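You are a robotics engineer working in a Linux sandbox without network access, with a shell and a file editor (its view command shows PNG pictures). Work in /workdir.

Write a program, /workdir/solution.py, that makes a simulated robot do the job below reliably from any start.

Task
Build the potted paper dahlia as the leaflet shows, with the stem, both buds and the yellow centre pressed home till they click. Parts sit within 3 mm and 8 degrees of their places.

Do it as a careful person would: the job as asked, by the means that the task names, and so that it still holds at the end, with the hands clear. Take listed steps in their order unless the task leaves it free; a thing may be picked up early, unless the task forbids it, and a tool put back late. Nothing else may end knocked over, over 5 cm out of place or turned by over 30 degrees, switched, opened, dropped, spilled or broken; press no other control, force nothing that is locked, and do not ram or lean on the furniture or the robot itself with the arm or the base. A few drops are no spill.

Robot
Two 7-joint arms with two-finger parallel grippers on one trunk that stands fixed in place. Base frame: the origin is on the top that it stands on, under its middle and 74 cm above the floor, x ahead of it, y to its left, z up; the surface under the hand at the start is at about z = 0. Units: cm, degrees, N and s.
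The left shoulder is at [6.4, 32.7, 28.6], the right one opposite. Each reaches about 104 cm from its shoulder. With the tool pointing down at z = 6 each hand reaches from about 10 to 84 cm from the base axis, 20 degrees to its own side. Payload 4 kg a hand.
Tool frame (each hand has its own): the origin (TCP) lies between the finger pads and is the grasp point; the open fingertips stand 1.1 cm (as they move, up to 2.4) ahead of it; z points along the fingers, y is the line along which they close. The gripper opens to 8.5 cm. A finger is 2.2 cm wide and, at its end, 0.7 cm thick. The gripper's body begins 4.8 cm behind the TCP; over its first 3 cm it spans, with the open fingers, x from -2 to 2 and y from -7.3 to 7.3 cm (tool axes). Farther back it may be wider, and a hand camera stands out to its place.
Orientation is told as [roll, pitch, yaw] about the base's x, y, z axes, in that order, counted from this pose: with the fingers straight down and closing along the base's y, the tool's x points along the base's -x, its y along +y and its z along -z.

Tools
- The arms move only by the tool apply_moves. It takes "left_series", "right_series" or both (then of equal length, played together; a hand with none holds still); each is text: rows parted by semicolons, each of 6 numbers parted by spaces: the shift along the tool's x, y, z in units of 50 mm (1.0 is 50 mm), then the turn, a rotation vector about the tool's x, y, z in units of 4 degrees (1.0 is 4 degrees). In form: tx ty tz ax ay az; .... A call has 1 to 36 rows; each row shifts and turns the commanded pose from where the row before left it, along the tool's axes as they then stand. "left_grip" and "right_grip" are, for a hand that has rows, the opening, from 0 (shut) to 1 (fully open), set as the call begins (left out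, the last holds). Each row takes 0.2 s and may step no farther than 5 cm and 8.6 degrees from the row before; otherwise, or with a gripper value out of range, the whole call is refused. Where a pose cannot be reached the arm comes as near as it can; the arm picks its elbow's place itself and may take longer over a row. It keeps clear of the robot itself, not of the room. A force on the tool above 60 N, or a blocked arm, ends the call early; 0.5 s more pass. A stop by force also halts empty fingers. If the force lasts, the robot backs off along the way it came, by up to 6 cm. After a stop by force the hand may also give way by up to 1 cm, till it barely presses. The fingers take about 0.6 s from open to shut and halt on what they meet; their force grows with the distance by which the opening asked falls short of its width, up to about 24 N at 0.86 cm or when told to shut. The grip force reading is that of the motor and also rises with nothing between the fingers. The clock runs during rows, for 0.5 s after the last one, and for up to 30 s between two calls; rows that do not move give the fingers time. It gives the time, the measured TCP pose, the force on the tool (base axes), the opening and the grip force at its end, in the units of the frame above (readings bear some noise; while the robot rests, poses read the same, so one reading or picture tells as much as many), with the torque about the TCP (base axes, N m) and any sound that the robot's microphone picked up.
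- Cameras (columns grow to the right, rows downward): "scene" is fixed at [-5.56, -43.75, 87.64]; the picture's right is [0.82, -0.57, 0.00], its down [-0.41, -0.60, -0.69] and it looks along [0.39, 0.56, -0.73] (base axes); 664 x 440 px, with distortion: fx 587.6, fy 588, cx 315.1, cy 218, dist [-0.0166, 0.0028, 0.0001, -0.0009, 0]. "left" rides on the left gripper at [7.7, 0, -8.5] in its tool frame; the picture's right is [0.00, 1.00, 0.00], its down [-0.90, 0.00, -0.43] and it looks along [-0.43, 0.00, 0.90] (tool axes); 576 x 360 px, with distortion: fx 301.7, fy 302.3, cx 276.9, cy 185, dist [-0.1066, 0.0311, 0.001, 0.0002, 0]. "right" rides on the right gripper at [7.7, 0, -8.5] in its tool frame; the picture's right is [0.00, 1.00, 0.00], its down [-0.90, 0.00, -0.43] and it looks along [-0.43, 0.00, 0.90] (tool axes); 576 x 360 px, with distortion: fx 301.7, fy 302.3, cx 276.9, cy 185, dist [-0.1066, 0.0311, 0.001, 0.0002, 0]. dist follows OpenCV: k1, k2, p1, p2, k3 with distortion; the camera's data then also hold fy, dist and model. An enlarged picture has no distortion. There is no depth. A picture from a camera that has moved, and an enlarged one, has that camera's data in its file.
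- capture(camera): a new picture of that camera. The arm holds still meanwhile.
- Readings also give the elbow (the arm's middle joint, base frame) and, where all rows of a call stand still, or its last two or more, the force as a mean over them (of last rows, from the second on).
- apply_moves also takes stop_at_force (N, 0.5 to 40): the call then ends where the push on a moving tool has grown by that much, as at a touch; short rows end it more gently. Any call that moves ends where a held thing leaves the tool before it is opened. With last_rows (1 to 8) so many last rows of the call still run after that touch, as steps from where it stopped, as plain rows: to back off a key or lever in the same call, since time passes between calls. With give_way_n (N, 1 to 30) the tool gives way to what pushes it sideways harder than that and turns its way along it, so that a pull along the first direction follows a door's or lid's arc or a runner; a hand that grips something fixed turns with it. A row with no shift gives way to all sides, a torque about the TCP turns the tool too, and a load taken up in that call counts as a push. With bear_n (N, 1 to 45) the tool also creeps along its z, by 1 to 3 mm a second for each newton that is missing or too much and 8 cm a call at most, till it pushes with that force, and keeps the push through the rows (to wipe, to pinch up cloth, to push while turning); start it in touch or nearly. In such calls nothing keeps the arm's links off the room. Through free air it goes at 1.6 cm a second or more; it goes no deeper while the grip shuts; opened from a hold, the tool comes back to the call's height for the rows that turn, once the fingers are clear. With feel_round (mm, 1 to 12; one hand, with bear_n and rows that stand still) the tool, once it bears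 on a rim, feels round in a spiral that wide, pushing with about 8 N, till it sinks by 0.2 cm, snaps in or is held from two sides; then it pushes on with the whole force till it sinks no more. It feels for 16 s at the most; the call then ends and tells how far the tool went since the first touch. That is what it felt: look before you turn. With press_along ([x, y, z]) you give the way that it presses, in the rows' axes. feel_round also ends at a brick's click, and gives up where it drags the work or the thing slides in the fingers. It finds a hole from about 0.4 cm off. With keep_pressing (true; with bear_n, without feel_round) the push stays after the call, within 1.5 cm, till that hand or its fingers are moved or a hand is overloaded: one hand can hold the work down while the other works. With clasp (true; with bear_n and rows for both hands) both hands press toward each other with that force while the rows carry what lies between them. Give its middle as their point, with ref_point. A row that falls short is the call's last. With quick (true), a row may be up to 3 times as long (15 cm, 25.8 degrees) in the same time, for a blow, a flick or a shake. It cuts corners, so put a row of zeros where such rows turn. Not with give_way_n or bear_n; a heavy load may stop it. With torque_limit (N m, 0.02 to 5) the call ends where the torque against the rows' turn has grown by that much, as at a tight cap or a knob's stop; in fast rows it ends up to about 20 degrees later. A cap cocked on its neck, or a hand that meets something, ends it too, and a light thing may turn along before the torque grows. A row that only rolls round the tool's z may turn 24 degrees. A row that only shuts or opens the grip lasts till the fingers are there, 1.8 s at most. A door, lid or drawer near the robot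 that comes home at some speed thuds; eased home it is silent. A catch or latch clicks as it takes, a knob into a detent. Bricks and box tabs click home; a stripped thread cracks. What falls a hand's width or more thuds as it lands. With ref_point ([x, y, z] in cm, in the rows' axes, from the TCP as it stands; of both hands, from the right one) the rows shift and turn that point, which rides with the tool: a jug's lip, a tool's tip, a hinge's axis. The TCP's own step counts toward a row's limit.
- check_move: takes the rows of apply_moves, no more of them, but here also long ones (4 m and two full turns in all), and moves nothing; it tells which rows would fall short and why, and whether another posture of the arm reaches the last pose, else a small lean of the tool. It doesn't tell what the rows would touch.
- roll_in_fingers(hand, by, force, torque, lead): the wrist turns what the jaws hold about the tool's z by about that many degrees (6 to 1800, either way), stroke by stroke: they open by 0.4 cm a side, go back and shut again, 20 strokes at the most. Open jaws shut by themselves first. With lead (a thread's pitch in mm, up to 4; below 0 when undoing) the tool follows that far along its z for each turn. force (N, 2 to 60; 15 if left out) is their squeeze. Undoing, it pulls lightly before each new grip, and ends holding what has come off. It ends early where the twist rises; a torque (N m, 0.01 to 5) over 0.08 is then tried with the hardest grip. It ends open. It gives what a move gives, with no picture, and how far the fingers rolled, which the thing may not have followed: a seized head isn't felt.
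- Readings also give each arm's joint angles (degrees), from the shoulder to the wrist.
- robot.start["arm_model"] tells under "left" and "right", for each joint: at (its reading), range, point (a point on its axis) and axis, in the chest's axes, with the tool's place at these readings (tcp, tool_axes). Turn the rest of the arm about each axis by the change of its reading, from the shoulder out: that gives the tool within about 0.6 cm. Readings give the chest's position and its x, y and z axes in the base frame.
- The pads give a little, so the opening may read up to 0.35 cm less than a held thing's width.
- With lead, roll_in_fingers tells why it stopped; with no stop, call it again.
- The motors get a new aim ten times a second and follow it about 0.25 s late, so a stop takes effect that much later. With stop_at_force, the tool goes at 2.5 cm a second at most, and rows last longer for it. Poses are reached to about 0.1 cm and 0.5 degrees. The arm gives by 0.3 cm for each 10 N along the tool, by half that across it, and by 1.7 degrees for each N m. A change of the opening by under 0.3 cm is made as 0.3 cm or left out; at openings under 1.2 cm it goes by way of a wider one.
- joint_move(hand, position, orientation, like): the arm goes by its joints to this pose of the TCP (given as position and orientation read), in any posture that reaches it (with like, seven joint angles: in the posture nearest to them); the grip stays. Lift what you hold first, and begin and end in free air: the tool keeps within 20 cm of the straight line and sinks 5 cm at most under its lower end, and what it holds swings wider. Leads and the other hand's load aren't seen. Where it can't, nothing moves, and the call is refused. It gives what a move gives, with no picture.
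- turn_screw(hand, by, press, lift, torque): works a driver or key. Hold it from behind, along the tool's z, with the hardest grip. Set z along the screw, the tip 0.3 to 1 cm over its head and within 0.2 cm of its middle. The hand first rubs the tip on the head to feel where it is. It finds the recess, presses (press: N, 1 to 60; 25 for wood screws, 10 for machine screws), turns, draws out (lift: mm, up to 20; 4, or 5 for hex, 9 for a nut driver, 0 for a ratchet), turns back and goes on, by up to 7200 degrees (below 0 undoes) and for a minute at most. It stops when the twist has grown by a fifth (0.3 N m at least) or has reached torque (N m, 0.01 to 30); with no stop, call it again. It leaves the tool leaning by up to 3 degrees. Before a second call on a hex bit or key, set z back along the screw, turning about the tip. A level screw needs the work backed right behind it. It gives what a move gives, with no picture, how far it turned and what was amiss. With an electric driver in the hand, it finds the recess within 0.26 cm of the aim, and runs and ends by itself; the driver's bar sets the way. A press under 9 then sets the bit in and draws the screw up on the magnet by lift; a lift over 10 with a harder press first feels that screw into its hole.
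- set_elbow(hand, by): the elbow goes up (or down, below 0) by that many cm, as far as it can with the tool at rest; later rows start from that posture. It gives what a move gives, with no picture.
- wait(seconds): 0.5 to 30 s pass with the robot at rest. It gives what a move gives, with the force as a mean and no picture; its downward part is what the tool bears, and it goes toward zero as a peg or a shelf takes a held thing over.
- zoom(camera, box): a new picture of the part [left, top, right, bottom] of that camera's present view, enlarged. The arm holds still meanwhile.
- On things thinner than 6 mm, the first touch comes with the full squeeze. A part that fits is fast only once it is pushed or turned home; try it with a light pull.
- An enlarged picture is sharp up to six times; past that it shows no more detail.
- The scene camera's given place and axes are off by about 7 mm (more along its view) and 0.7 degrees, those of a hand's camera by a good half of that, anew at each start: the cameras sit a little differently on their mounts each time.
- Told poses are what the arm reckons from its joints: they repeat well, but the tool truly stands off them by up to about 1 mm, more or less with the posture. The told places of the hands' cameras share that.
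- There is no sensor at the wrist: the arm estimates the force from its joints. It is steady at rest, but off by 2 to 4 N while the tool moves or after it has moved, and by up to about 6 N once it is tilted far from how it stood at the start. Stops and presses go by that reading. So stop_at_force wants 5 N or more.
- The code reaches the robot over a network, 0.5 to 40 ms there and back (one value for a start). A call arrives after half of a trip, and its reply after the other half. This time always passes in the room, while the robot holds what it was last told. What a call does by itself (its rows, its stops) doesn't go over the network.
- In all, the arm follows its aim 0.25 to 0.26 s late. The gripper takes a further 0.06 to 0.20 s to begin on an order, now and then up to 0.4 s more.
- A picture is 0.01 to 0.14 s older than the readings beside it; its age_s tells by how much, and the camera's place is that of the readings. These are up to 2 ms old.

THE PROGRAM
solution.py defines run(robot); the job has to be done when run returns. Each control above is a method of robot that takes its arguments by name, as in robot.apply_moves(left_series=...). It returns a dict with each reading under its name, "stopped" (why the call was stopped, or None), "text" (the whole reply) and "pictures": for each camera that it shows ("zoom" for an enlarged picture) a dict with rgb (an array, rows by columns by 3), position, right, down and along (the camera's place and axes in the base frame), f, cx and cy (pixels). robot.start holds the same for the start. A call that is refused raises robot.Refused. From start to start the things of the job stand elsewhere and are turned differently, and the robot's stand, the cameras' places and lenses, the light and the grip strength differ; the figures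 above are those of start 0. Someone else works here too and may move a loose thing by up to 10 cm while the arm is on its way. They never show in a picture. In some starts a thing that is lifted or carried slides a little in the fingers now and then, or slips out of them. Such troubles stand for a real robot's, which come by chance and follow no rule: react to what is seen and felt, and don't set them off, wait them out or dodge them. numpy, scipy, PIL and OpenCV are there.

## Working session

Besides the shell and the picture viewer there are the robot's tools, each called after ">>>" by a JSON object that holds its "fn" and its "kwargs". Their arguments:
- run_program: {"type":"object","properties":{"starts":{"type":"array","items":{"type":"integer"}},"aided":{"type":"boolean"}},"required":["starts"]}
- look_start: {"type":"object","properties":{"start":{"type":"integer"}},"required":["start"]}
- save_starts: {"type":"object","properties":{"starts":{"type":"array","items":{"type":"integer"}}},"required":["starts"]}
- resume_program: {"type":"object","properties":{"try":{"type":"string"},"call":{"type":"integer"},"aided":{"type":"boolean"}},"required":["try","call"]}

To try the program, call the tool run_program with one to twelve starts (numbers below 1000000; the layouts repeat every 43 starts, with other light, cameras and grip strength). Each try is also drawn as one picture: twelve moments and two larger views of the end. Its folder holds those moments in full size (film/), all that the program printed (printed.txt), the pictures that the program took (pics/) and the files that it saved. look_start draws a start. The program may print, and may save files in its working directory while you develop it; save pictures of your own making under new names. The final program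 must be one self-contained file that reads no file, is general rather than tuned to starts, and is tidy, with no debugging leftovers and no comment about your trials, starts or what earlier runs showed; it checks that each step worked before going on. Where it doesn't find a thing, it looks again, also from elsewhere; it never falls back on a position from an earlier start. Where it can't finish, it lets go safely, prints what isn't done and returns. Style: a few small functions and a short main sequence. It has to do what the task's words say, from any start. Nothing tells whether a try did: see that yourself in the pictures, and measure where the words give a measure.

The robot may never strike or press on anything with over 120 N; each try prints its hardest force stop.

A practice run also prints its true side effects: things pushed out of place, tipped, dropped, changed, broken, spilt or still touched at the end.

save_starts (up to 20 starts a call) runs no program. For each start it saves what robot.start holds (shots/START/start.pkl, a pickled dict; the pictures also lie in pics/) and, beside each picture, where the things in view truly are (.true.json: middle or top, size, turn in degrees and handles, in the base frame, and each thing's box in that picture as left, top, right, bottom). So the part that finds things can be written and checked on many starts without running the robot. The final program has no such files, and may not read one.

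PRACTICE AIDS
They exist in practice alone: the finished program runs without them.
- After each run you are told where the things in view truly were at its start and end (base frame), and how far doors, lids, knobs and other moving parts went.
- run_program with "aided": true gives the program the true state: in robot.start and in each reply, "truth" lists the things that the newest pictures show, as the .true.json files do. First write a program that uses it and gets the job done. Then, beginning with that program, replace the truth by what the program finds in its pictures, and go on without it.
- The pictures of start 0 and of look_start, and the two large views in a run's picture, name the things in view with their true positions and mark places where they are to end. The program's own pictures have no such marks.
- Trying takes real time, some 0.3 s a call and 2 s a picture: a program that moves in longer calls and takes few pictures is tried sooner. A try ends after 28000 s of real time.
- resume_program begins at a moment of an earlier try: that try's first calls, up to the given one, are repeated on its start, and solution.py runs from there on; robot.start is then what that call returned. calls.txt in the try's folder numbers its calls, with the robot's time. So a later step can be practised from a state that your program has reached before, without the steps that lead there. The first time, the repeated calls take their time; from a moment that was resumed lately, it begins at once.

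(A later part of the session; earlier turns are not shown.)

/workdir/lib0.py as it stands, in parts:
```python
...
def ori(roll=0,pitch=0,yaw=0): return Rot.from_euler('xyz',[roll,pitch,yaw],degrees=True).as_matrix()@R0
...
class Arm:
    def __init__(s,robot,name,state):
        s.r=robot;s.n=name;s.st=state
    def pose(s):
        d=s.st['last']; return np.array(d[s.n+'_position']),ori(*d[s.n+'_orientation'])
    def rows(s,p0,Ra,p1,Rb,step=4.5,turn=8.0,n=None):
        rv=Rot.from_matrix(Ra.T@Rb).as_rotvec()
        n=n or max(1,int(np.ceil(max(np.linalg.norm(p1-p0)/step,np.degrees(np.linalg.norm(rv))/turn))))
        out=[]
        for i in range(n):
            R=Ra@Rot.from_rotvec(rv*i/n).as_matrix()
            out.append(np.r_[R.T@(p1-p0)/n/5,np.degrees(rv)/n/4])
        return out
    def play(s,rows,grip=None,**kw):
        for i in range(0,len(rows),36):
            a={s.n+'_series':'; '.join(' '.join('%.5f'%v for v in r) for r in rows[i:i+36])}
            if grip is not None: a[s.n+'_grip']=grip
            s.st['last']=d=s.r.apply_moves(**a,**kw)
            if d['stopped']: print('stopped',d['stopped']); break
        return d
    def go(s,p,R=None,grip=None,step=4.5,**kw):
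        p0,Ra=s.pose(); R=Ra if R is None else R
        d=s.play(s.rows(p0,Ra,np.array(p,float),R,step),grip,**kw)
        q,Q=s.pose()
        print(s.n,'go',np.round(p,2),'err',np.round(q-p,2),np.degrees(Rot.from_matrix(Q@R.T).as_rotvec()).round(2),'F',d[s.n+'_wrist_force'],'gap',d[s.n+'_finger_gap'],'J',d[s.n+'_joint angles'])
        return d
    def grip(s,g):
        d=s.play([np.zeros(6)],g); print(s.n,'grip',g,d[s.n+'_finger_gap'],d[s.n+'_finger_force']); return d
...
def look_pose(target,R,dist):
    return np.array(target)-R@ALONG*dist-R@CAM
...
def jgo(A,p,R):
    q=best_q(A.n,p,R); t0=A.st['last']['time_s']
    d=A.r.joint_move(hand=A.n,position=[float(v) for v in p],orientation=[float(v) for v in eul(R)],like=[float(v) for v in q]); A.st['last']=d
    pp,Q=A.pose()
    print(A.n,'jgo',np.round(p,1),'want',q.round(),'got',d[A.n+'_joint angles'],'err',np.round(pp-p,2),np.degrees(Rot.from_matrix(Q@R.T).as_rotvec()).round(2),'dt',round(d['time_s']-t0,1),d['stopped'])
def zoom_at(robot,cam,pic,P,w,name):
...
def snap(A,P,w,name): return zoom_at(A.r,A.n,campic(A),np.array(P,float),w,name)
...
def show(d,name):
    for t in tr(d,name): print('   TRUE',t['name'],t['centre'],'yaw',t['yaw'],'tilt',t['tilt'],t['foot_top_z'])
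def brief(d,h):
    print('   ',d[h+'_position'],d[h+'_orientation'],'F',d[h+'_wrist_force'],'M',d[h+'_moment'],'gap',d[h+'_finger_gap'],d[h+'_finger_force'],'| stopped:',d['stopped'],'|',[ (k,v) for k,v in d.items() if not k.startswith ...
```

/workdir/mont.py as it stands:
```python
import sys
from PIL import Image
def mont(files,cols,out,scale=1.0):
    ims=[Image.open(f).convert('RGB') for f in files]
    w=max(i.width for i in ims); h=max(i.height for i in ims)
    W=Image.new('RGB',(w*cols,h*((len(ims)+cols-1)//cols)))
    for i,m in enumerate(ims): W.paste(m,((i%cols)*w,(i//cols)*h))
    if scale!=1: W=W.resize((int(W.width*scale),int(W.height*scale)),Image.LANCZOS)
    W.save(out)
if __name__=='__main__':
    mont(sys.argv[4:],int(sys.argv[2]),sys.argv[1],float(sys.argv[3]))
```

```bash
cd /workdir/runs/008_start0; grep -v -E '^(left_|right_|chest|right joints|time_s)' printed.txt | cut -c1-260 | head -24; python3 ../../mont.py ../../pics/m1.png 3 1 s?.png
```

```text
<class 'list'> [{'name': 'plaster-filled pot', 'centre': [41.1, 15.5, 3.8], 'size': [11.3, 11.3, 7.5], 'yaw': -81.0, 'tilt': 0, 'foot_top_z': [0.0, 7.5]}, {'name': 'leaf ring', 'centre': [14.5, 50.9, 0.7], 'size': [15.9, 16.3, 1.3], 'yaw': 18.0, 'tilt': 0, 'fo
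left go [42.44 34.01 43.02] err [-0.01  0.02  0.03] [-0.1 -0.1 -0. ] F [-1.1, -0.5, -2.3] gap 8.52 J [122.6, -36.6, 72.2, 77.8, 37.3, 110.1, 140.3]
left jgo [37.6 35.3 27.2] want [-35.  12.   0. 112. -33.  76. -52.] got [-33.2, 11.7, 1.9, 111.7, -32.5, 75.9, -51.2] err [ 0.02 -0.02 -0.03] [ 0.07  0.18 -0.21] dt 10.4 None
right jgo [ 48.8 -11.9  30. ] want [ 26.  24.  -0.  78.  -0.  79. 134.] got [25.4, 23.6, -1.0, 77.7, 0.4, 78.6, 133.6] err [-0.04 -0.01  0.01] [ 0.09 -0.03 -0.  ] dt 1.1 None
right go [ 48.8 -11.9  20. ] err [ 0.   -0.02 -0.02] [-0.06  0.13  0.  ] F [0.2, -0.7, -0.6] gap 2.91 J [24.7, 28.4, -2.2, 89.4, 1.2, 62.3, 132.9]
right go [ 48.8 -11.9  13. ] err [0.01 0.1  0.03] [-0.06  0.13  0.1 ] F [1.0, -0.4, 0.7] gap 2.91 J [25.5, 33.7, -1.1, 95.0, 0.8, 51.5, 133.1]
right grip 0.0 0.6 22.5
    [48.84, -11.92, 12.93] [-0.1, 0.1, -19.9] F [1.3, -0.5, 0.1] M [-0.03, 0.37, 0.07] gap 0.6 22.5 | stopped: None | [('time_s', 16.1), ("right joints allow a turn about the tool's z of", [360.0, -90.0])]
right go [ 48.8 -11.9  17. ] err [0.03 0.   0.06] [-0.09  0.03 -0.  ] F [0.9, -1.1, 0.3] gap 0.6 J [25.0, 30.4, -1.7, 92.0, 1.1, 57.7, 133.0]
    [48.83, -11.9, 17.06] [-0.1, 0.0, -20.0] F [0.9, -1.1, 0.3] M [0.13, 0.25, -0.12] gap 0.6 22.2 | stopped: None | [('time_s', 17.6), ("right joints allow a turn about the tool's z of", [360.0, -90.0])]
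right go [ 48.8 -11.9  24. ] err [-0.08 -0.02  0.08] [ 0.28 -0.1   0.  ] F [1.3, -0.5, -0.2] gap 0.6 J [24.2, 25.8, -2.7, 85.6, 1.1, 68.4, 133.0]
   TRUE dahlia stem [48.7, -11.9, 19.8] yaw -81.0 tilt 0 [11.8, 27.7]
right go [41.1 15.5 24. ] err [ 0.08  0.06 -0.19] [-0.14 -0.38  0.  ] F [1.5, -1.8, -1.2] gap 0.6 J [53.0, 43.3, -2.7, 55.0, 2.2, 81.7, 104.7]
right go [41.25 15.5  20.6 ] err [ 0.    0.   -0.01] [-0.05  0.44  0.  ] F [0.8, -1.0, -0.4] gap 0.6 J [52.2, 44.6, -3.3, 58.5, 2.1, 77.3, 105.0]
   TRUE dahlia stem [41.2, 15.5, 16.3] yaw -81.0 tilt 0 [8.3, 24.2]
   TRUE dahlia stem [41.2, 15.5, 16.3] yaw -81.0 tilt 0 [8.3, 24.2]
stopped stopped in row 1 (right hand): the force on the tool changed by as much as was asked; the commanded pose now lies on the row's line, as far along as the tool got
right go [41.25 15.5  17.  ] err [-0.09 -0.03  0.76] [ 0.03 -0.22  0.  ] F [0.8, -1.0, 0.8] gap 0.6 J [52.4, 45.3, -3.5, 62.3, 2.8, 72.3, 104.4]
    [41.16, 15.47, 17.76] [0.1, -0.2, -20.0] F [0.8, -1.0, 0.8] M [0.03, 0.32, 0.04] gap 0.6 21.9 | stopped: stopped in row 1 (right hand): the force on the tool changed by as much as was asked; the commanded pose now lies on the row's line, as far along as th
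stopped in row 1 (right hand): the force on the tool changed by as much as was asked; the commanded pose now lies on the row's line, as far along as the tool got
   TRUE dahlia stem [41.2, 15.5, 13.5] yaw -81.0 tilt 0 [5.5, 21.4]
    [41.27, 15.54, 17.7] [0.2, -0.3, -20.0] F [-1.0, -3.1, 14.7] M [-0.26, 0.41, 0.0] gap 0.6 21.9 | stopped: None | [('time_s', 25.1), ("right joints allow a turn about the tool's z of", [310.0, -90.0])]
   TRUE dahlia stem [41.2, 15.5, 13.4] yaw -81.0 tilt 1 [5.5, 21.4]
    [41.34, 15.52, 16.91] [0.0, -0.3, -20.0] F [-3.8, -8.5, 29.6] M [-0.45, 0.66, 0.0] gap 0.6 22.7 | stopped: None | [('time_s', 27.7), ("right joints allow a turn about the tool's z of", [310.0, -90.0]), ('heard', 'snap')]
```

View /workdir/pics/m1.png

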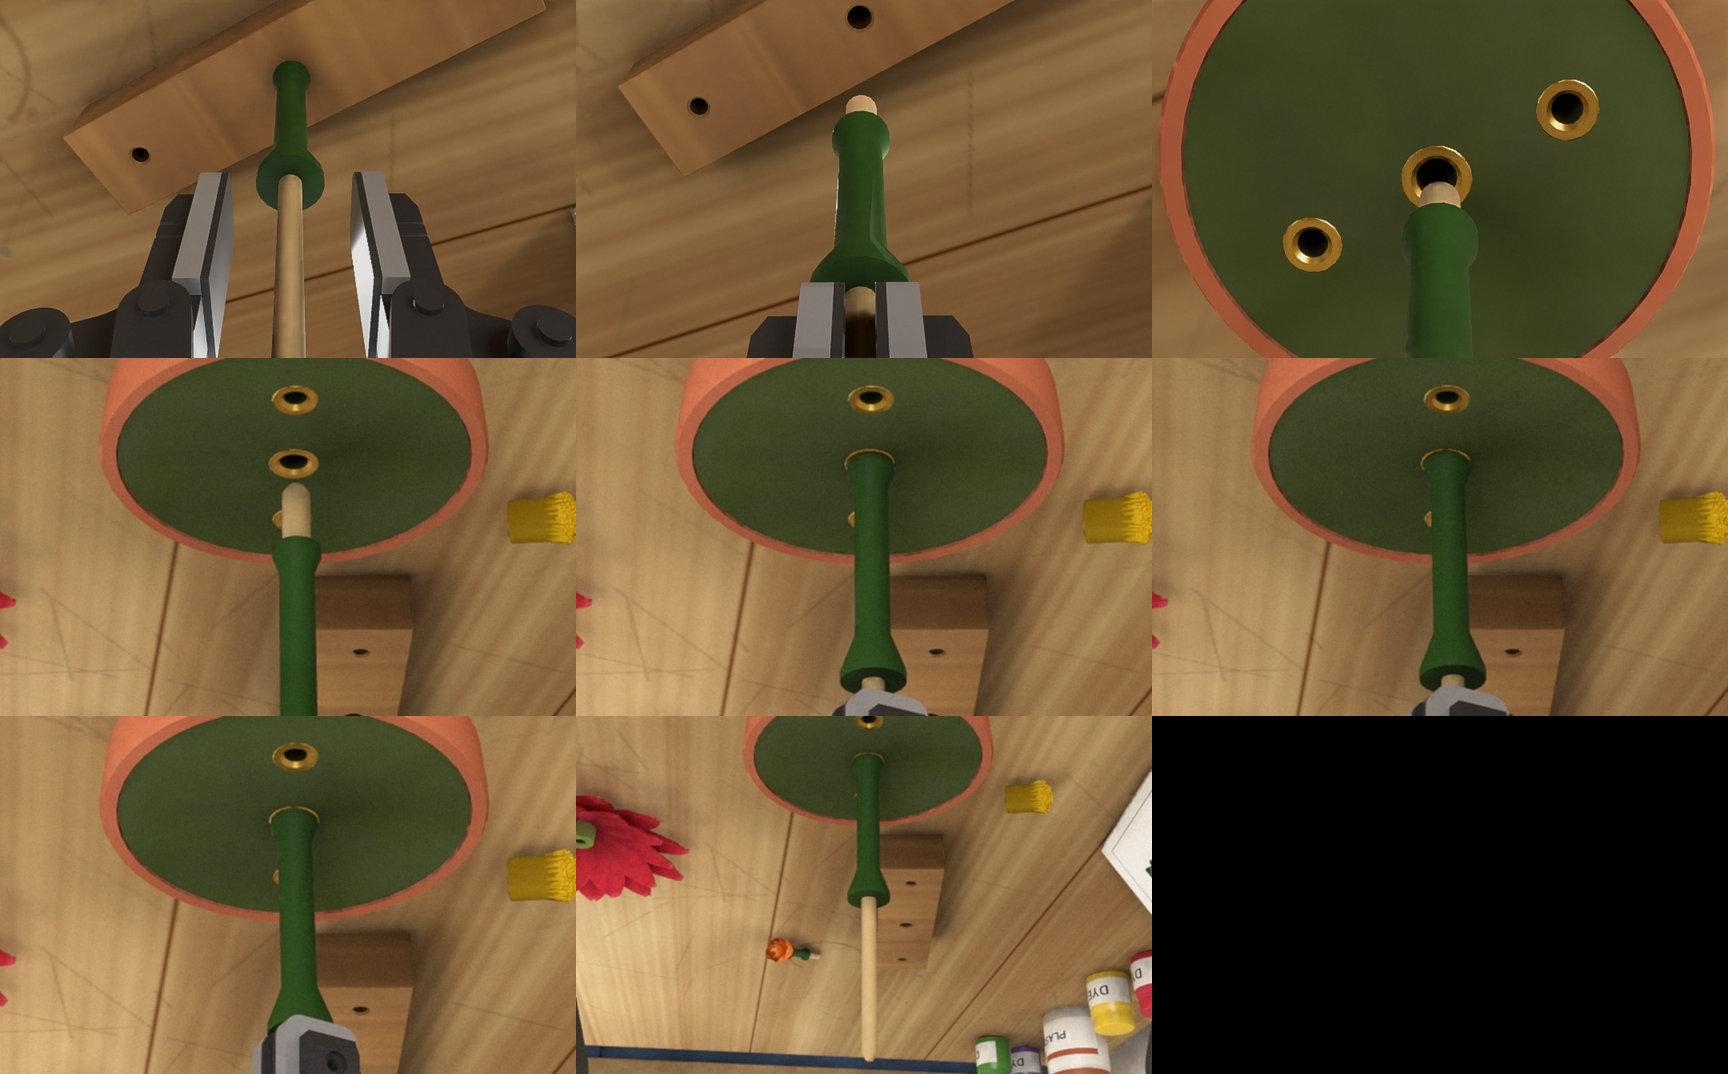

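```bash
cd /workdir; cat runs/008_start0/calls.txt | tail -8; cat > ex.py <<'E'
def run(robot):
    st={'last':robot.start}
    L=Arm(robot,'left',st); A=Arm(robot,'right',st)
    def rep(tag,c=None):
        p,R=A.pose(); print(tag,p,st['last']['right_orientation'],'' if c is None else (p-c).round(2),st['last']['right_wrist_force'],st['last']['time_s'])
    rep('start')
    A.play([np.zeros(6)]); rep('zero')
    A.play([np.zeros(6)]*3); rep('zero')
    R=ori(0,0,-20); c=np.array([40,-5.,30]); jgo(A,c,R); rep('j',c)
    A.play([np.zeros(6)]*3); rep('zero',c)
    rng=np.random.default_rng(0)
    for mag in [5,5,5,1,1,1,.2,.2,.2,.05,.05,.05,.05,.02,.02,.02,10,10,10]:
        v=rng.normal(size=3); v*=mag/np.linalg.norm(v)
        A.play(A.rows(c,R,c+v,R)); c=c+v; rep('mv %.2f'%mag,c)
        if mag>=5: A.play([np.zeros(6)]*2); rep('   zero',c)
    d=robot.wait(seconds=3); st['last']=d; rep('wait',c)
    print(robot.check_move(right_series='0 0 -2 0 0 0; 0 0 0 0 0 20; 0 20 0 0 0 0'))
E
cat lib0.py ex.py > solution.py
```

```text
16 23.6 s zoom
17 25.1 s apply_moves
18 25.1 s zoom
19 27.7 s apply_moves
20 27.7 s zoom
21 29.5 s apply_moves
22 30.8 s apply_moves
23 30.8 s zoom
```

>>> {"fn": "resume_program", "kwargs": {"try": "runs/008_start0", "call": 23, "aided": true}}

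```text
start 0: the program ran to its end; ended at 61 s after 31 calls; force stops 0; side effects: none; picture: runs/009_start0/film.png
truly, at the start (base frame, cm): plaster-filled pot middle [41.1, 15.5, 3.8], turned -81.0 degrees; leaf ring middle [14.5, 50.9, 0.7], turned 18.0 degrees; large petal ring middle [25.0, -5.3, 1.3], turned -87.0 degrees; medium petal ring middle [45.7, 30.7, 1.6], turned -83.0 degrees; small petal ring middle [29.4, 26.1, 1.6], turned 118.0 degrees; dahlia stem middle [48.8, -11.9, 8.6], turned -81.0 degrees; dahlia bud middle [17.6, 8.4, 0.8], turned -126.0 degrees; dahlia bud middle [41.4, -23.4, 0.8], turned -40.0 degrees; dahlia centre middle [53.3, 4.4, 1.0], turned -155.0 degrees; drilled block middle [48.8, -11.9, 1.4], turned -81.0 degrees; leaflet middle [68.5, 19.8, 13.3], turned -84.0 degrees; dye tub middle [74.0, -21.0, 2.7], turned -80.0 degrees; dye tub middle [72.0, -26.5, 2.7], turned -115.0 degrees
truly, at the end (base frame, cm): plaster-filled pot middle [41.1, 15.5, 3.8], turned -81.0 degrees; leaf ring middle [14.5, 50.9, 0.7], turned 18.0 degrees; large petal ring middle [25.0, -5.3, 1.3], turned -87.0 degrees; medium petal ring middle [45.7, 30.7, 1.6], turned -83.0 degrees; small petal ring middle [29.4, 26.1, 1.6], turned 118.0 degrees; dahlia stem middle [41.1, 15.5, 13.3], turned -81.0 degrees; dahlia bud middle [17.6, 8.4, 0.8], turned -126.0 degrees; dahlia bud middle [41.4, -23.4, 0.8], turned -40.0 degrees; dahlia centre middle [53.3, 4.4, 1.0], turned -155.0 degrees; leaflet middle [68.5, 19.8, 13.3], turned -84.0 degrees
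 0.02 -0.04] [1.3, -1.3, 0.5] 50.6
mv 0.02 [43.25 -8.36 34.74] [0.0, -0.1, -19.9] [-0.01  0.01 -0.05] [1.4, -1.3, 0.5] 51.4
mv 10.00 [51.23 -2.51 36.39] [-0.1, 0.0, -19.9] [-0.01  0.04  0.01] [1.3, -1.4, 0.3] 52.5
   zero [51.21 -2.55 36.37] [0.0, -0.1, -19.9] [-0.03  0.   -0.01] [0.6, -1.3, 0.6] 53.4
mv 10.00 [42.41 -2.54 41.14] [0.0, -0.2, -19.9] [-0.04  0.04 -0.01] [1.0, -2.3, 0.8] 54.5
   zero [42.41 -2.54 41.13] [0.0, -0.1, -19.9] [-0.04  0.04 -0.02] [1.1, -2.5, 1.2] 55.4
mv 10.00 [33.25  0.21 44.19] [0.0, -0.2, -19.9] [-0.09  0.    0.  ] [1.0, -1.2, -0.8] 56.7
   zero [33.33  0.22 44.17] [0.0, -0.1, -19.9] [-0.01  0.01 -0.02] [1.0, -1.3, -0.8] 57.6
wait [33.32  0.21 44.18] [0.0, -0.1, -19.9] [-0.02  0.   -0.01] [1.1, -1.3, -0.8] 61.1
{'stopped': None, 'text': 'right hand would fall short: row 1, 2, 3 (row 1: joint 6 at its end (1 is at the shoulder); short by 2.5 cm and 1.0 degrees; no clear posture reaches the last pose from here)', 'right hand would fall short': 'row 1, 2, 3 (row 1: joint 6 at its end (1 is at the shoulder); short by 2.5 cm and 1.0 degrees; no clear posture reaches the last pose from here)', 'truth': [{'name': 'plaster-filled pot', 'centre': [41.1, 15.5, 3.8], 'size': [11.3, 11.3, 7.5], 'yaw': -81.0, 'tilt': 0, 'foot_top_z': [0.0, 7.5]}, {'name': 'leaf ring', 'centre': [14.5, 50.9, 0.7], 'size': [15.9, 16.3, 1.3], 'yaw': 18.0, 'tilt': 0, 'foot_top_z': [0.0, 1.3]}, {'name': 'large petal ring', 'centre': [25.0, -5.3, 1.3], 'size': [14.8, 14.8, 2.7], 'yaw': -87.0, 'tilt': 0, 'foot_top_z': [0.0, 2.7]}, {'name': 'medium petal ring', 'centre': [45.7, 30.7, 1.6], 'size': [10.5, 10.6, 3.2], 'yaw': -83.0, 'tilt': 0, 'foot_top_z': [0.0, 3.2]}, {'name': 'small petal ring', 'centre': [29.4, 26.1, 1.6], 'size': [5.1, 5.0, 3.2], 'yaw': 118.0, 'tilt': 0, 'foot_top_z':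 [0.0, 3.2]}, {'name': 'dahlia stem', 'centre': [41.1, 15.5, 13.3], 'size': [1.8, 1.8, 15.8], 'yaw': -81.0, 'tilt': 0, 'foot_top_z': [5.4, 21.3]}, {'name': 'dahlia bud', 'centre': [17.6, 8.4, 0.8], 'size': [2.5, 2.5, 6.1], 'yaw': -126.0, 'tilt': 79, 'foot_top_z': [-1.0, 2.6]}, {'name': 'dahlia bud', 'centre': [41.4, -23.4, 0.8], 'size': [2.5, 2.5, 6.1], 'yaw': -40.0, 'tilt': 79, 'foot_top_z': [-1.0, 2.6]}, {'name': 'dahlia centre', 'centre': [53.3, 4.4, 1.0], 'size': [2.2, 2.2, 2.8], 'yaw': -155.0, 'tilt': 84, 'foot_top_z': [-0.2, 2.3]}, {'name': 'leaflet', 'centre': [68.5, 19.8, 13.3], 'size': [42.0, 19.3, 26.5], 'yaw': -84.0, 'tilt': 0, 'foot_top_z': [0.0, 26.5]}], 'pictures': {}}
```

```bash
cd /workdir; head -32 runs/009_start0/printed.txt | cut -c1-200
```

```text
start [41.11 15.52 30.1 ] [0.3, 0.2, -20.0]  [-0.3, -1.1, 0.8] 30.8
zero [41.12 15.52 30.04] [0.2, 0.2, -20.0]  [-0.5, -1.3, 1.2] 31.6
zero [41.12 15.52 30.04] [0.2, 0.2, -20.0]  [-0.4, -1.3, 1.3] 32.7
right jgo [40. -5. 30.] want [ 39.  19.  -0.  85.  -0.  76. 121.] got [39.2, 18.6, -0.1, 85.2, 0.1, 76.1, 120.8] err [ 0.03 -0.08  0.  ] [ 0.06 -0.13  0.1 ] dt 2.5 None
j [40.03 -5.08 30.  ] [0.1, -0.1, -19.9] [ 0.03 -0.08  0.  ] [0.2, 0.3, -0.8] 35.2
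zero [40.03 -5.04 29.96] [0.0, -0.1, -19.9] [ 0.03 -0.04 -0.04] [0.2, 0.4, -1.0] 36.3
mv 5.00 [40.94 -5.98 34.79] [0.1, -0.1, -19.9] [-0.    0.01 -0.02] [1.1, -0.3, -1.5] 37.2
   zero [40.94 -5.98 34.77] [0.0, -0.1, -19.9] [-0.    0.01 -0.04] [1.0, -0.2, -1.2] 38.1
mv 5.00 [ 41.71 -10.12  37.59] [0.1, -0.1, -19.9] [-0.04 -0.04  0.02] [1.1, -1.9, 0.4] 39.0
   zero [ 41.72 -10.1   37.56] [0.0, -0.1, -19.9] [-0.03 -0.02 -0.01] [1.2, -1.6, 0.4] 40.0
mv 5.00 [45.44 -7.36 35.55] [-0.1, 0.0, -19.9] [-0.01  0.03 -0.02] [0.8, -1.7, 2.2] 40.9
   zero [45.44 -7.36 35.54] [0.0, -0.1, -19.9] [-0.01  0.03 -0.03] [0.7, -1.7, 2.0] 41.8
mv 1.00 [44.57 -7.87 35.58] [0.0, -0.1, -19.9] [ 0.01 -0.04 -0.02] [1.5, -0.9, 0.8] 42.5
mv 1.00 [43.65 -7.88 35.15] [0.0, -0.1, -19.9] [-0.03  0.03  0.02] [2.0, -1.0, 0.0] 43.4
mv 1.00 [42.94 -8.47 34.79] [0.0, -0.1, -19.9] [ 0.02  0.01 -0.01] [1.6, -0.7, 0.0] 44.1
mv 0.20 [42.98 -8.25 34.83] [0.0, -0.1, -19.9] [-0.01  0.04  0.05] [1.5, -1.2, 0.4] 44.9
mv 0.20 [43.15 -8.37 34.79] [0.0, -0.1, -19.9] [-0.02  0.01 -0.03] [1.3, -1.1, 0.4] 45.6
mv 0.20 [43.29 -8.35 34.69] [0.0, -0.1, -19.9] [-0.03  0.01 -0.01] [1.2, -1.2, 0.7] 46.3
mv 0.05 [43.28 -8.35 34.7 ] [0.0, -0.1, -19.9] [ 0.    0.03 -0.01] [1.2, -1.2, 0.8] 47.0
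mv 0.05 [43.23 -8.42 34.68] [0.0, -0.1, -19.9] [ 0.   -0.03 -0.02] [1.5, -1.3, 0.7] 47.7
mv 0.05 [43.24 -8.39 34.66] [0.0, -0.1, -19.9] [-0.03 -0.01 -0.06] [1.5, -1.4, 0.7] 48.5
mv 0.05 [43.25 -8.36 34.75] [0.0, -0.1, -19.9] [ 0.01  0.02 -0.01] [1.3, -1.3, 0.5] 49.2
mv 0.02 [43.25 -8.36 34.74] [0.0, -0.1, -19.9] [ 0.    0.03 -0.04] [1.3, -1.3, 0.5] 49.9
mv 0.02 [43.25 -8.36 34.74] [0.0, -0.1, -19.9] [-0.02  0.02 -0.04] [1.3, -1.3, 0.5] 50.6
mv 0.02 [43.25 -8.36 34.74] [0.0, -0.1, -19.9] [-0.01  0.01 -0.05] [1.4, -1.3, 0.5] 51.4
mv 10.00 [51.23 -2.51 36.39] [-0.1, 0.0, -19.9] [-0.01  0.04  0.01] [1.3, -1.4, 0.3] 52.5
   zero [51.21 -2.55 36.37] [0.0, -0.1, -19.9] [-0.03  0.   -0.01] [0.6, -1.3, 0.6] 53.4
mv 10.00 [42.41 -2.54 41.14] [0.0, -0.2, -19.9] [-0.04  0.04 -0.01] [1.0, -2.3, 0.8] 54.5
   zero [42.41 -2.54 41.13] [0.0, -0.1, -19.9] [-0.04  0.04 -0.02] [1.1, -2.5, 1.2] 55.4
mv 10.00 [33.25  0.21 44.19] [0.0, -0.2, -19.9] [-0.09  0.    0.  ] [1.0, -1.2, -0.8] 56.7
   zero [33.33  0.22 44.17] [0.0, -0.1, -19.9] [-0.01  0.01 -0.02] [1.0, -1.3, -0.8] 57.6
wait [33.32  0.21 44.18] [0.0, -0.1, -19.9] [-0.02  0.   -0.01] [1.1, -1.3, -0.8] 61.1
```

```bash
cd /workdir; python3 - <<'E'
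s=open('lib0.py').read()
s=s.replace("        s.r=robot;s.n=name;s.st=state\n","        s.r=robot;s.n=name;s.st=state;s.cmd=s.pose()\n")
s=s.replace("""        p0,Ra=s.pose(); R=Ra if R is None else R
        d=s.play(s.rows(p0,Ra,np.array(p,float),R,step),grip,**kw)
        q,Q=s.pose()
""","""        p0,Ra=s.cmd; R=Ra if R is None else R; p=np.array(p,float)
        d=s.play(s.rows(p0,Ra,np.array(p,float),R,step),grip,**kw)
        q,Q=s.pose(); s.cmd=(p,R)
        if d['stopped'] or np.linalg.norm(q-p)>0.3: s.cmd=(q,Q)
""")
s=s.replace("    pp,Q=A.pose()\n","    pp,Q=A.pose(); A.cmd=(np.array(p,float),R)\n")
s=s.replace("print('stopped',d['stopped']); break","print('stopped',d['stopped'][:80]); break")
s+='''
def axis(az,tilt):
    az,tilt=np.radians([az,tilt]); return np.array([np.cos(az)*np.sin(tilt),np.sin(az)*np.sin(tilt),np.cos(tilt)])
def tool_for(a,n,th):
    th=np.radians(th); n=n-a*(n@a); n=n/np.linalg.norm(n)
    z=-a*np.cos(th)+n*np.sin(th); x=-a*np.sin(th)-n*np.cos(th)
    return np.c_[x,np.cross(z,x),z]
UP=np.array([0,0,1.])
'''
open('lib0.py','w').write(s)
E
cat > ex.py <<'E'
def run(robot):
    st={'last':robot.start}
    L=Arm(robot,'left',st); A=Arm(robot,'right',st)
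    a=axis(140,79); head=np.array([41.4,-23.4,0.8])+a*2.05
    R=tool_for(a,-UP,50); off=np.array([-0.3,0,1.75]); p=head-R@off
    jgo(A,p+[0,0,25],R); A.go(p+[0,0,5],R,grip=0.5); A.go(p,R,step=2)
    d=snap(A,head-a*2,250,'s0'); show(d,'bud')
    d=A.grip(0); brief(d,'right')
    d=snap(A,head-a*2,250,'s1'); show(d,'bud')
    A.go(p+[0,0,25],R)
    d=snap(A,head-a*2+[0,0,25],250,'s2'); show(d,'bud')
    u=axis(-81,90); sock=np.array([41.1,15.5,7.5])+3*u
    R=tool_for(UP,-u,50); head=sock+[0,0,5.1]; p=head-R@off
    jgo(A,p+[0,0,15],R); A.go(p+[0,0,.7],R)
    d=snap(A,sock+[0,0,2],250,'s3'); show(d,'bud'); print(sock)
    Rl=ori(0,-35,-20); L.go(L.pose()[0]+[0,0,6]); jgo(L,look_pose(sock+[0,0,3],Rl,33),Rl)
    d=snap(L,sock+[0,0,3],150,'s4'); show(d,'bud')
    d=A.go(p-[0,0,2.2],R,stop_at_force=6); brief(d,'right')
    d=snap(L,sock+[0,0,3],150,'s5'); show(d,'bud')
    for f in (10,16,22):
        d=A.play([np.zeros(6)]*8,bear_n=f,press_along=[float(v) for v in R.T@-UP]); brief(d,'right'); show(d,'bud')
    d=snap(L,sock+[0,0,3],150,'s6'); show(d,'bud')
    d=A.play([np.zeros(6)]*3); brief(d,'right')
    d=A.grip(0.5); brief(d,'right')
    d=snap(L,sock+[0,0,3],150,'s7'); show(d,'bud')
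E
cat lib0.py ex.py > solution.py
```

```text
(no output)
```

>>> {"fn": "resume_program", "kwargs": {"try": "runs/008_start0", "call": 23, "aided": true}}

```text
start 0: the program crashed; ended at 56 s after 13 calls; force stops 0; side effects: dahlia bud1 is still touched; picture: runs/010_start0/film.png
truly, at the start (base frame, cm): plaster-filled pot middle [41.1, 15.5, 3.8], turned -81.0 degrees; leaf ring middle [14.5, 50.9, 0.7], turned 18.0 degrees; large petal ring middle [25.0, -5.3, 1.3], turned -87.0 degrees; medium petal ring middle [45.7, 30.7, 1.6], turned -83.0 degrees; small petal ring middle [29.4, 26.1, 1.6], turned 118.0 degrees; dahlia stem middle [48.8, -11.9, 8.6], turned -81.0 degrees; dahlia bud middle [17.6, 8.4, 0.8], turned -126.0 degrees; dahlia bud middle [41.4, -23.4, 0.8], turned -40.0 degrees; dahlia centre middle [53.3, 4.4, 1.0], turned -155.0 degrees; drilled block middle [48.8, -11.9, 1.4], turned -81.0 degrees; leaflet middle [68.5, 19.8, 13.3], turned -84.0 degrees; dye tub middle [74.0, -21.0, 2.7], turned -80.0 degrees; dye tub middle [72.0, -26.5, 2.7], turned -115.0 degrees
truly, at the end (base frame, cm): plaster-filled pot middle [41.1, 15.5, 3.8], turned -81.0 degrees; leaf ring middle [14.5, 50.9, 0.7], turned 18.0 degrees; large petal ring middle [25.0, -5.3, 1.3], turned -87.0 degrees; medium petal ring middle [45.7, 30.7, 1.6], turned -83.0 degrees; small petal ring middle [29.4, 26.1, 1.6], turned 118.0 degrees; dahlia stem middle [41.1, 15.5, 13.3], turned -81.0 degrees; dahlia bud middle [17.6, 8.4, 0.8], turned -126.0 degrees; dahlia bud middle [41.6, 12.4, 11.2], turned -102.0 degrees; dahlia centre middle [53.3, 4.4, 1.0], turned -155.0 degrees; drilled block middle [48.8, -11.9, 1.4], turned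 -81.0 degrees; leaflet middle [68.5, 19.8, 13.3], turned -84.0 degrees
3.2, 60.8, 25.9, -139.8]
right go [ 39.41 -21.73   2.87] err [ 0.03 -0.02 -0.09] [-0.13  0.11 -0.1 ] F [2.7, -1.7, 0.7] gap 4.29 J [60.1, 40.9, 22.7, 134.4, 76.3, 14.5, -158.5]
   TRUE dahlia bud [17.6, 8.4, 0.8] yaw -126.0 tilt 79 [-1.0, 2.6]
   TRUE dahlia bud [41.4, -23.4, 0.8] yaw -40.0 tilt 79 [-1.0, 2.6]
right grip 0 2.4 23.9
    [39.41, -21.71, 2.83] [0.1, 28.9, 140.0] F [2.3, -2.1, 0.8] M [0.27, 0.42, -0.04] gap 2.4 23.9 | stopped: None | [('time_s', 46.3), ("right joints allow a turn about the tool's z of", [170.0, -340.0])]
   TRUE dahlia bud [17.6, 8.4, 0.8] yaw -126.0 tilt 79 [-1.0, 2.6]
   TRUE dahlia bud [41.4, -23.4, 0.9] yaw -59.0 tilt 79 [-1.0, 2.8]
right go [ 39.41 -21.73  27.87] err [-0.04 -0.05 -0.09] [-0.    0.13 -0.15] F [2.2, -1.4, 0.2] gap 2.37 J [35.7, 4.4, -8.1, 115.5, 33.8, 61.5, -100.7]
   TRUE dahlia bud [17.6, 8.4, 0.8] yaw -126.0 tilt 79 [-1.0, 2.6]
   TRUE dahlia bud [41.4, -23.5, 25.9] yaw -101.0 tilt 78 [23.7, 28.1]
right jgo [41.8 11.  28.5] want [ 28.  26.  -0.  98. -62.  56. -71.] got [26.3, 26.6, -1.5, 98.1, -61.1, 55.2, -71.1] err [ 0.02 -0.   -0.04] [ 0.02 -0.13  0.15] dt 5.5 None
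right go [41.81 11.02 14.2 ] err [ 0.05 -0.04 -0.07] [ 0.08  0.14 -0.05] F [-1.8, 0.3, 0.8] gap 2.4 J [23.7, 41.2, -5.3, 106.2, -76.6, 44.9, -44.8]
   TRUE dahlia bud [17.6, 8.4, 0.8] yaw -126.0 tilt 79 [-1.0, 2.6]
   TRUE dahlia bud [41.6, 12.3, 11.2] yaw -102.0 tilt 2 [8.1, 14.3]
[41.5693034  12.53693498  7.5       ]
left go [37.6  35.33 33.12] err [-0.08 -0.01  0.02] [ 0.11 -0.06  0.06] F [-1.3, -0.1, -1.6] gap 8.52 J [-32.7, 7.5, 2.4, 104.5, -31.3, 85.4, -57.3]
Traceback (most recent call last):
  File "solution.py", line 117, in run
    Rl=ori(0,-35,-20); L.go(L.pose()[0]+[0,0,6]); jgo(L,look_pose(sock+[0,0,3],Rl,33),Rl)
                                                  ~~~^^^^^^^^^^^^^^^^^^^^^^^^^^^^^^^^^^^^
  File "solution.py", line 78, in jgo
    d=A.r.joint_move(hand=A.n,position=[float(v) for v in p],orientation=[float(v) for v in eul(R)],like=[float(v) for v in q]); A.st['last']=d
Refused: it found no way there; nothing moved
```

```bash
cd /workdir; cat > last.sh <<'E'
#!/bin/bash
# montage of the s*.png of the newest run
d=$(ls -d /workdir/runs/* | tail -1); cd $d; echo $d
python3 /workdir/mont.py /workdir/pics/m1.png ${1:-3} ${2:-1} $(ls s*.png | sort -V)
E
chmod +x last.sh; ./last.sh; grep -v '17.6, 8.4' $(ls -d runs/* | tail -1)/printed.txt | sed 's/("right joints allow[^)]*)//' | cut -c1-220
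```

```text
/workdir/runs/010_start0
right jgo [ 39.4 -21.7  27.9] want [  44.    4.   -0.  116.   33.   61. -100.] got [44.2, 4.1, 0.9, 115.7, 33.2, 61.1, -99.6] err [ 0.   -0.04  0.01] [-0.13  0.11  0.3 ] dt 11.0 None
right go [ 39.41 -21.73   7.87] err [-0.09 -0.02 -0.01] [-0.13  0.11 -0.1 ] F [3.4, -0.2, 0.4] gap 4.29 J [53.1, 30.2, 12.7, 133.2, 60.8, 25.9, -139.8]
right go [ 39.41 -21.73   2.87] err [ 0.03 -0.02 -0.09] [-0.13  0.11 -0.1 ] F [2.7, -1.7, 0.7] gap 4.29 J [60.1, 40.9, 22.7, 134.4, 76.3, 14.5, -158.5]
   TRUE dahlia bud [41.4, -23.4, 0.8] yaw -40.0 tilt 79 [-1.0, 2.6]
right grip 0 2.4 23.9
    [39.41, -21.71, 2.83] [0.1, 28.9, 140.0] F [2.3, -2.1, 0.8] M [0.27, 0.42, -0.04] gap 2.4 23.9 | stopped: None | [('time_s', 46.3), ]
   TRUE dahlia bud [41.4, -23.4, 0.9] yaw -59.0 tilt 79 [-1.0, 2.8]
right go [ 39.41 -21.73  27.87] err [-0.04 -0.05 -0.09] [-0.    0.13 -0.15] F [2.2, -1.4, 0.2] gap 2.37 J [35.7, 4.4, -8.1, 115.5, 33.8, 61.5, -100.7]
   TRUE dahlia bud [41.4, -23.5, 25.9] yaw -101.0 tilt 78 [23.7, 28.1]
right jgo [41.8 11.  28.5] want [ 28.  26.  -0.  98. -62.  56. -71.] got [26.3, 26.6, -1.5, 98.1, -61.1, 55.2, -71.1] err [ 0.02 -0.   -0.04] [ 0.02 -0.13  0.15] dt 5.5 None
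right go [41.81 11.02 14.2 ] err [ 0.05 -0.04 -0.07] [ 0.08  0.14 -0.05] F [-1.8, 0.3, 0.8] gap 2.4 J [23.7, 41.2, -5.3, 106.2, -76.6, 44.9, -44.8]
   TRUE dahlia bud [41.6, 12.3, 11.2] yaw -102.0 tilt 2 [8.1, 14.3]
[41.5693034  12.53693498  7.5       ]
left go [37.6  35.33 33.12] err [-0.08 -0.01  0.02] [ 0.11 -0.06  0.06] F [-1.3, -0.1, -1.6] gap 8.52 J [-32.7, 7.5, 2.4, 104.5, -31.3, 85.4, -57.3]
Traceback (most recent call last):
  File "solution.py", line 117, in run
    Rl=ori(0,-35,-20); L.go(L.pose()[0]+[0,0,6]); jgo(L,look_pose(sock+[0,0,3],Rl,33),Rl)
                                                  ~~~^^^^^^^^^^^^^^^^^^^^^^^^^^^^^^^^^^^^
  File "solution.py", line 78, in jgo
    d=A.r.joint_move(hand=A.n,position=[float(v) for v in p],orientation=[float(v) for v in eul(R)],like=[float(v) for v in q]); A.st['last']=d
Refused: it found no way there; nothing moved
```

View /workdir/pics/m1.png

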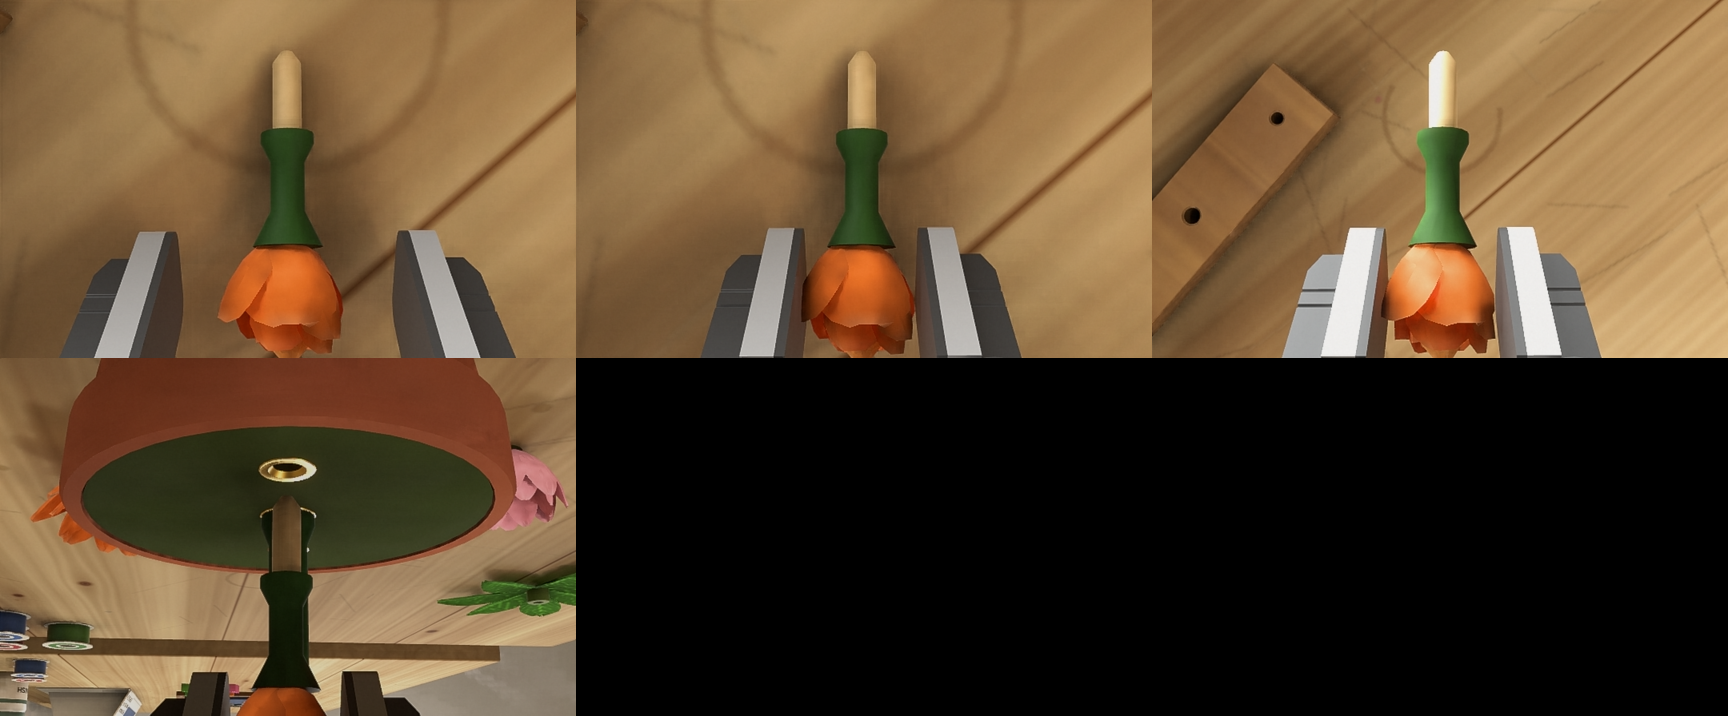

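```bash
cd /workdir; tail -4 runs/010_start0/calls.txt; cat > ex.py <<'E'
def run(robot):
    st={'last':robot.start}
    L=Arm(robot,'left',st); A=Arm(robot,'right',st)
    p,R=A.pose(); p=p+[-0.02,0.1,0]
    sock=np.array([41.57,12.54,7.5])
    A.go(p)
    d=A.go(p-[0,0,3],R,stop_at_force=6); brief(d,'right')
    d=snap(A,sock+[0,0,2],250,'s5'); show(d,'bud')
    for f in (10,16,22,28):
        d=A.play([np.zeros(6)]*8,bear_n=f,press_along=[float(v) for v in R.T@-UP]); brief(d,'right'); show(d,'bud')
        if 'heard' in d: break
    d=snap(A,sock+[0,0,2],250,'s6'); show(d,'bud')
    d=A.play([np.zeros(6)]*3); brief(d,'right')
    d=A.grip(0.5); brief(d,'right')
    d=A.play([np.zeros(6)]*3); brief(d,'right')
    d=snap(A,sock+[0,0,2],250,'s7'); show(d,'bud')
    A.cmd=A.pose()
    A.go(A.cmd[0]-R[:,2]*5)
    d=snap(A,sock+[0,0,2],250,'s8'); show(d,'bud'); show(d,'pot')
E
cat lib0.py ex.py > solution.py
cat > pr.sh <<'E'
#!/bin/bash
d=$(ls -d /workdir/runs/* | tail -1); sed 's/("right joints allow[^)]*)//; s/("left joints allow[^)]*)//' $d/printed.txt | cut -c1-${1:-220}
E
chmod +x pr.sh
```

```text
32 53.7 s joint_move
33 55.0 s apply_moves
34 55.1 s zoom
35 56.0 s apply_moves
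```

>>> {"fn": "resume_program", "kwargs": {"try": "runs/010_start0", "call": 35, "aided": true}}

```text
start 0: the program ran to its end; ended at 70 s after 13 calls; force stops 0; side effects: none; picture: runs/011_start0/film.png
truly, at the start (base frame, cm): plaster-filled pot middle [41.1, 15.5, 3.8], turned -81.0 degrees; leaf ring middle [14.5, 50.9, 0.7], turned 18.0 degrees; large petal ring middle [25.0, -5.3, 1.3], turned -87.0 degrees; medium petal ring middle [45.7, 30.7, 1.6], turned -83.0 degrees; small petal ring middle [29.4, 26.1, 1.6], turned 118.0 degrees; dahlia stem middle [48.8, -11.9, 8.6], turned -81.0 degrees; dahlia bud middle [17.6, 8.4, 0.8], turned -126.0 degrees; dahlia bud middle [41.4, -23.4, 0.8], turned -40.0 degrees; dahlia centre middle [53.3, 4.4, 1.0], turned -155.0 degrees; drilled block middle [48.8, -11.9, 1.4], turned -81.0 degrees; leaflet middle [68.5, 19.8, 13.3], turned -84.0 degrees; dye tub middle [74.0, -21.0, 2.7], turned -80.0 degrees; dye tub middle [72.0, -26.5, 2.7], turned -115.0 degrees
truly, at the end (base frame, cm): plaster-filled pot middle [41.1, 15.5, 3.8], turned -81.0 degrees; leaf ring middle [14.5, 50.9, 0.7], turned 18.0 degrees; large petal ring middle [25.0, -5.3, 1.3], turned -87.0 degrees; medium petal ring middle [45.7, 30.7, 1.6], turned -83.0 degrees; small petal ring middle [29.4, 26.1, 1.6], turned 118.0 degrees; dahlia stem middle [41.1, 15.5, 13.3], turned -81.0 degrees; dahlia bud middle [17.6, 8.4, 0.8], turned -126.0 degrees; dahlia bud middle [41.6, 12.5, 8.8], turned -94.0 degrees; dahlia centre middle [53.3, 4.4, 1.0], turned -155.0 degrees; drilled block middle [48.8, -11.9, 1.4], turned -81.0 degrees; leaflet middle [68.5, 19.8, 13.3], turned -84.0 degrees; dye tub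 middle [74.0, -21.0, 2.7], turned -80.0 degrees
ies on the row's line, as far along as the tool got")]
   TRUE dahlia bud [17.6, 8.4, 0.8] yaw -126.0 tilt 79 [-1.0, 2.6]
   TRUE dahlia bud [41.6, 12.5, 8.9] yaw -95.0 tilt 1 [5.8, 12.0]
    [41.82, 11.22, 11.76] [-0.2, -50.4, 99.3] F [-1.4, 0.0, 9.8] M [-0.01, 0.02, 0.06] gap 2.4 23.6 | stopped: None | [('time_s', 61.0), ("right joints allow a turn about the tool's z of", [130.0, -340.0])]
   TRUE dahlia bud [17.6, 8.4, 0.8] yaw -126.0 tilt 79 [-1.0, 2.6]
   TRUE dahlia bud [41.6, 12.5, 8.9] yaw -95.0 tilt 1 [5.8, 11.9]
    [41.83, 11.28, 11.73] [-0.3, -50.6, 99.4] F [-2.3, -1.7, 15.3] M [0.06, -0.03, 0.09] gap 2.4 23.6 | stopped: None | [('time_s', 63.1), ("right joints allow a turn about the tool's z of", [130.0, -340.0])]
   TRUE dahlia bud [17.6, 8.4, 0.8] yaw -126.0 tilt 79 [-1.0, 2.6]
   TRUE dahlia bud [41.6, 12.6, 8.9] yaw -94.0 tilt 1 [5.8, 11.9]
    [41.84, 11.28, 11.59] [-0.4, -51.1, 99.6] F [-4.3, -3.8, 21.6] M [0.18, 0.09, 0.12] gap 2.4 23.3 | stopped: None | [('time_s', 65.2), ("right joints allow a turn about the tool's z of", [130.0, -340.0]), ('heard', 'snap')]
   TRUE dahlia bud [17.6, 8.4, 0.8] yaw -126.0 tilt 79 [-1.0, 2.6]
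   TRUE dahlia bud [41.6, 12.5, 8.8] yaw -94.0 tilt 1 [5.7, 11.8]
   TRUE dahlia bud [17.6, 8.4, 0.8] yaw -126.0 tilt 79 [-1.0, 2.6]
   TRUE dahlia bud [41.6, 12.5, 8.8] yaw -94.0 tilt 1 [5.7, 11.8]
    [41.84, 11.28, 11.59] [-0.4, -51.1, 99.5] F [-4.2, -3.6, 21.2] M [0.17, 0.11, 0.1] gap 2.4 23.5 | stopped: None | [('time_s', 66.4), ("right joints allow a turn about the tool's z of", [130.0, -340.0])]
right grip 0.5 4.23 0.1
    [41.87, 11.32, 11.57] [-0.5, -51.1, 99.6] F [-1.7, -0.5, 0.9] M [0.02, -0.05, -0.08] gap 4.23 0.1 | stopped: None | [('time_s', 67.9), ("right joints allow a turn about the tool's z of", [130.0, -340.0])]
    [41.88, 11.32, 11.59] [-0.5, -51.1, 99.6] F [-1.7, -0.4, 1.0] M [0.01, -0.06, -0.08] gap 4.23 0.0 | stopped: None | [('time_s', 69.1), ("right joints allow a turn about the tool's z of", [130.0, -340.0])]
   TRUE dahlia bud [17.6, 8.4, 0.8] yaw -126.0 tilt 79 [-1.0, 2.6]
   TRUE dahlia bud [41.6, 12.5, 8.8] yaw -94.0 tilt 0 [5.7, 11.8]
right go [42.5   7.55 14.81] err [-0.07 -0.21 -1.11] [-1.13  0.07 -0.19] F [-0.7, 0.7, 0.6] gap 4.23 J [19.6, 40.7, -4.7, 108.4, -75.0, 47.0, -41.6]
   TRUE dahlia bud [17.6, 8.4, 0.8] yaw -126.0 tilt 79 [-1.0, 2.6]
   TRUE dahlia bud [41.6, 12.5, 8.8] yaw -94.0 tilt 0 [5.7, 11.8]
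   TRUE plaster-filled pot [41.1, 15.5, 3.8] yaw -81.0 tilt 0 [0.0, 7.5]
```

```bash
cd /workdir; ./last.sh 2; ./pr.sh | grep -v '17.6, 8.4' | head -8
```

```text
/workdir/runs/011_start0
right go [41.75 11.07 14.16] err [0.04 0.08 0.01] [0. 0. 0.] F [-1.8, -0.7, 0.2] gap 2.4 J [24.1, 41.1, -5.1, 105.8, -76.0, 44.9, -45.5]
stopped stopped in row 1 (right hand): the force on the tool changed by as much as was a
right go [41.75 11.07 11.16] err [0.05 0.1  0.63] [ 0.1   0.02 -0.2 ] F [-1.5, 0.4, 2.1] gap 2.4 J [23.4, 44.1, -6.2, 106.4, -79.1, 43.5, -40.7]
    [41.8, 11.17, 11.79] [0.2, -50.0, 98.9] F [-1.5, 0.4, 2.1] M [-0.09, 0.0, 0.03] gap 2.4 23.6 | stopped: stopped in row 1 (right hand): the force on the tool changed by as much as was asked; the commanded pose now lie
   TRUE dahlia bud [41.6, 12.5, 8.9] yaw -95.0 tilt 1 [5.8, 12.0]
    [41.82, 11.22, 11.76] [-0.2, -50.4, 99.3] F [-1.4, 0.0, 9.8] M [-0.01, 0.02, 0.06] gap 2.4 23.6 | stopped: None | [('time_s', 61.0), ]
   TRUE dahlia bud [41.6, 12.5, 8.9] yaw -95.0 tilt 1 [5.8, 11.9]
    [41.83, 11.28, 11.73] [-0.3, -50.6, 99.4] F [-2.3, -1.7, 15.3] M [0.06, -0.03, 0.09] gap 2.4 23.6 | stopped: None | [('time_s', 63.1), ]
```

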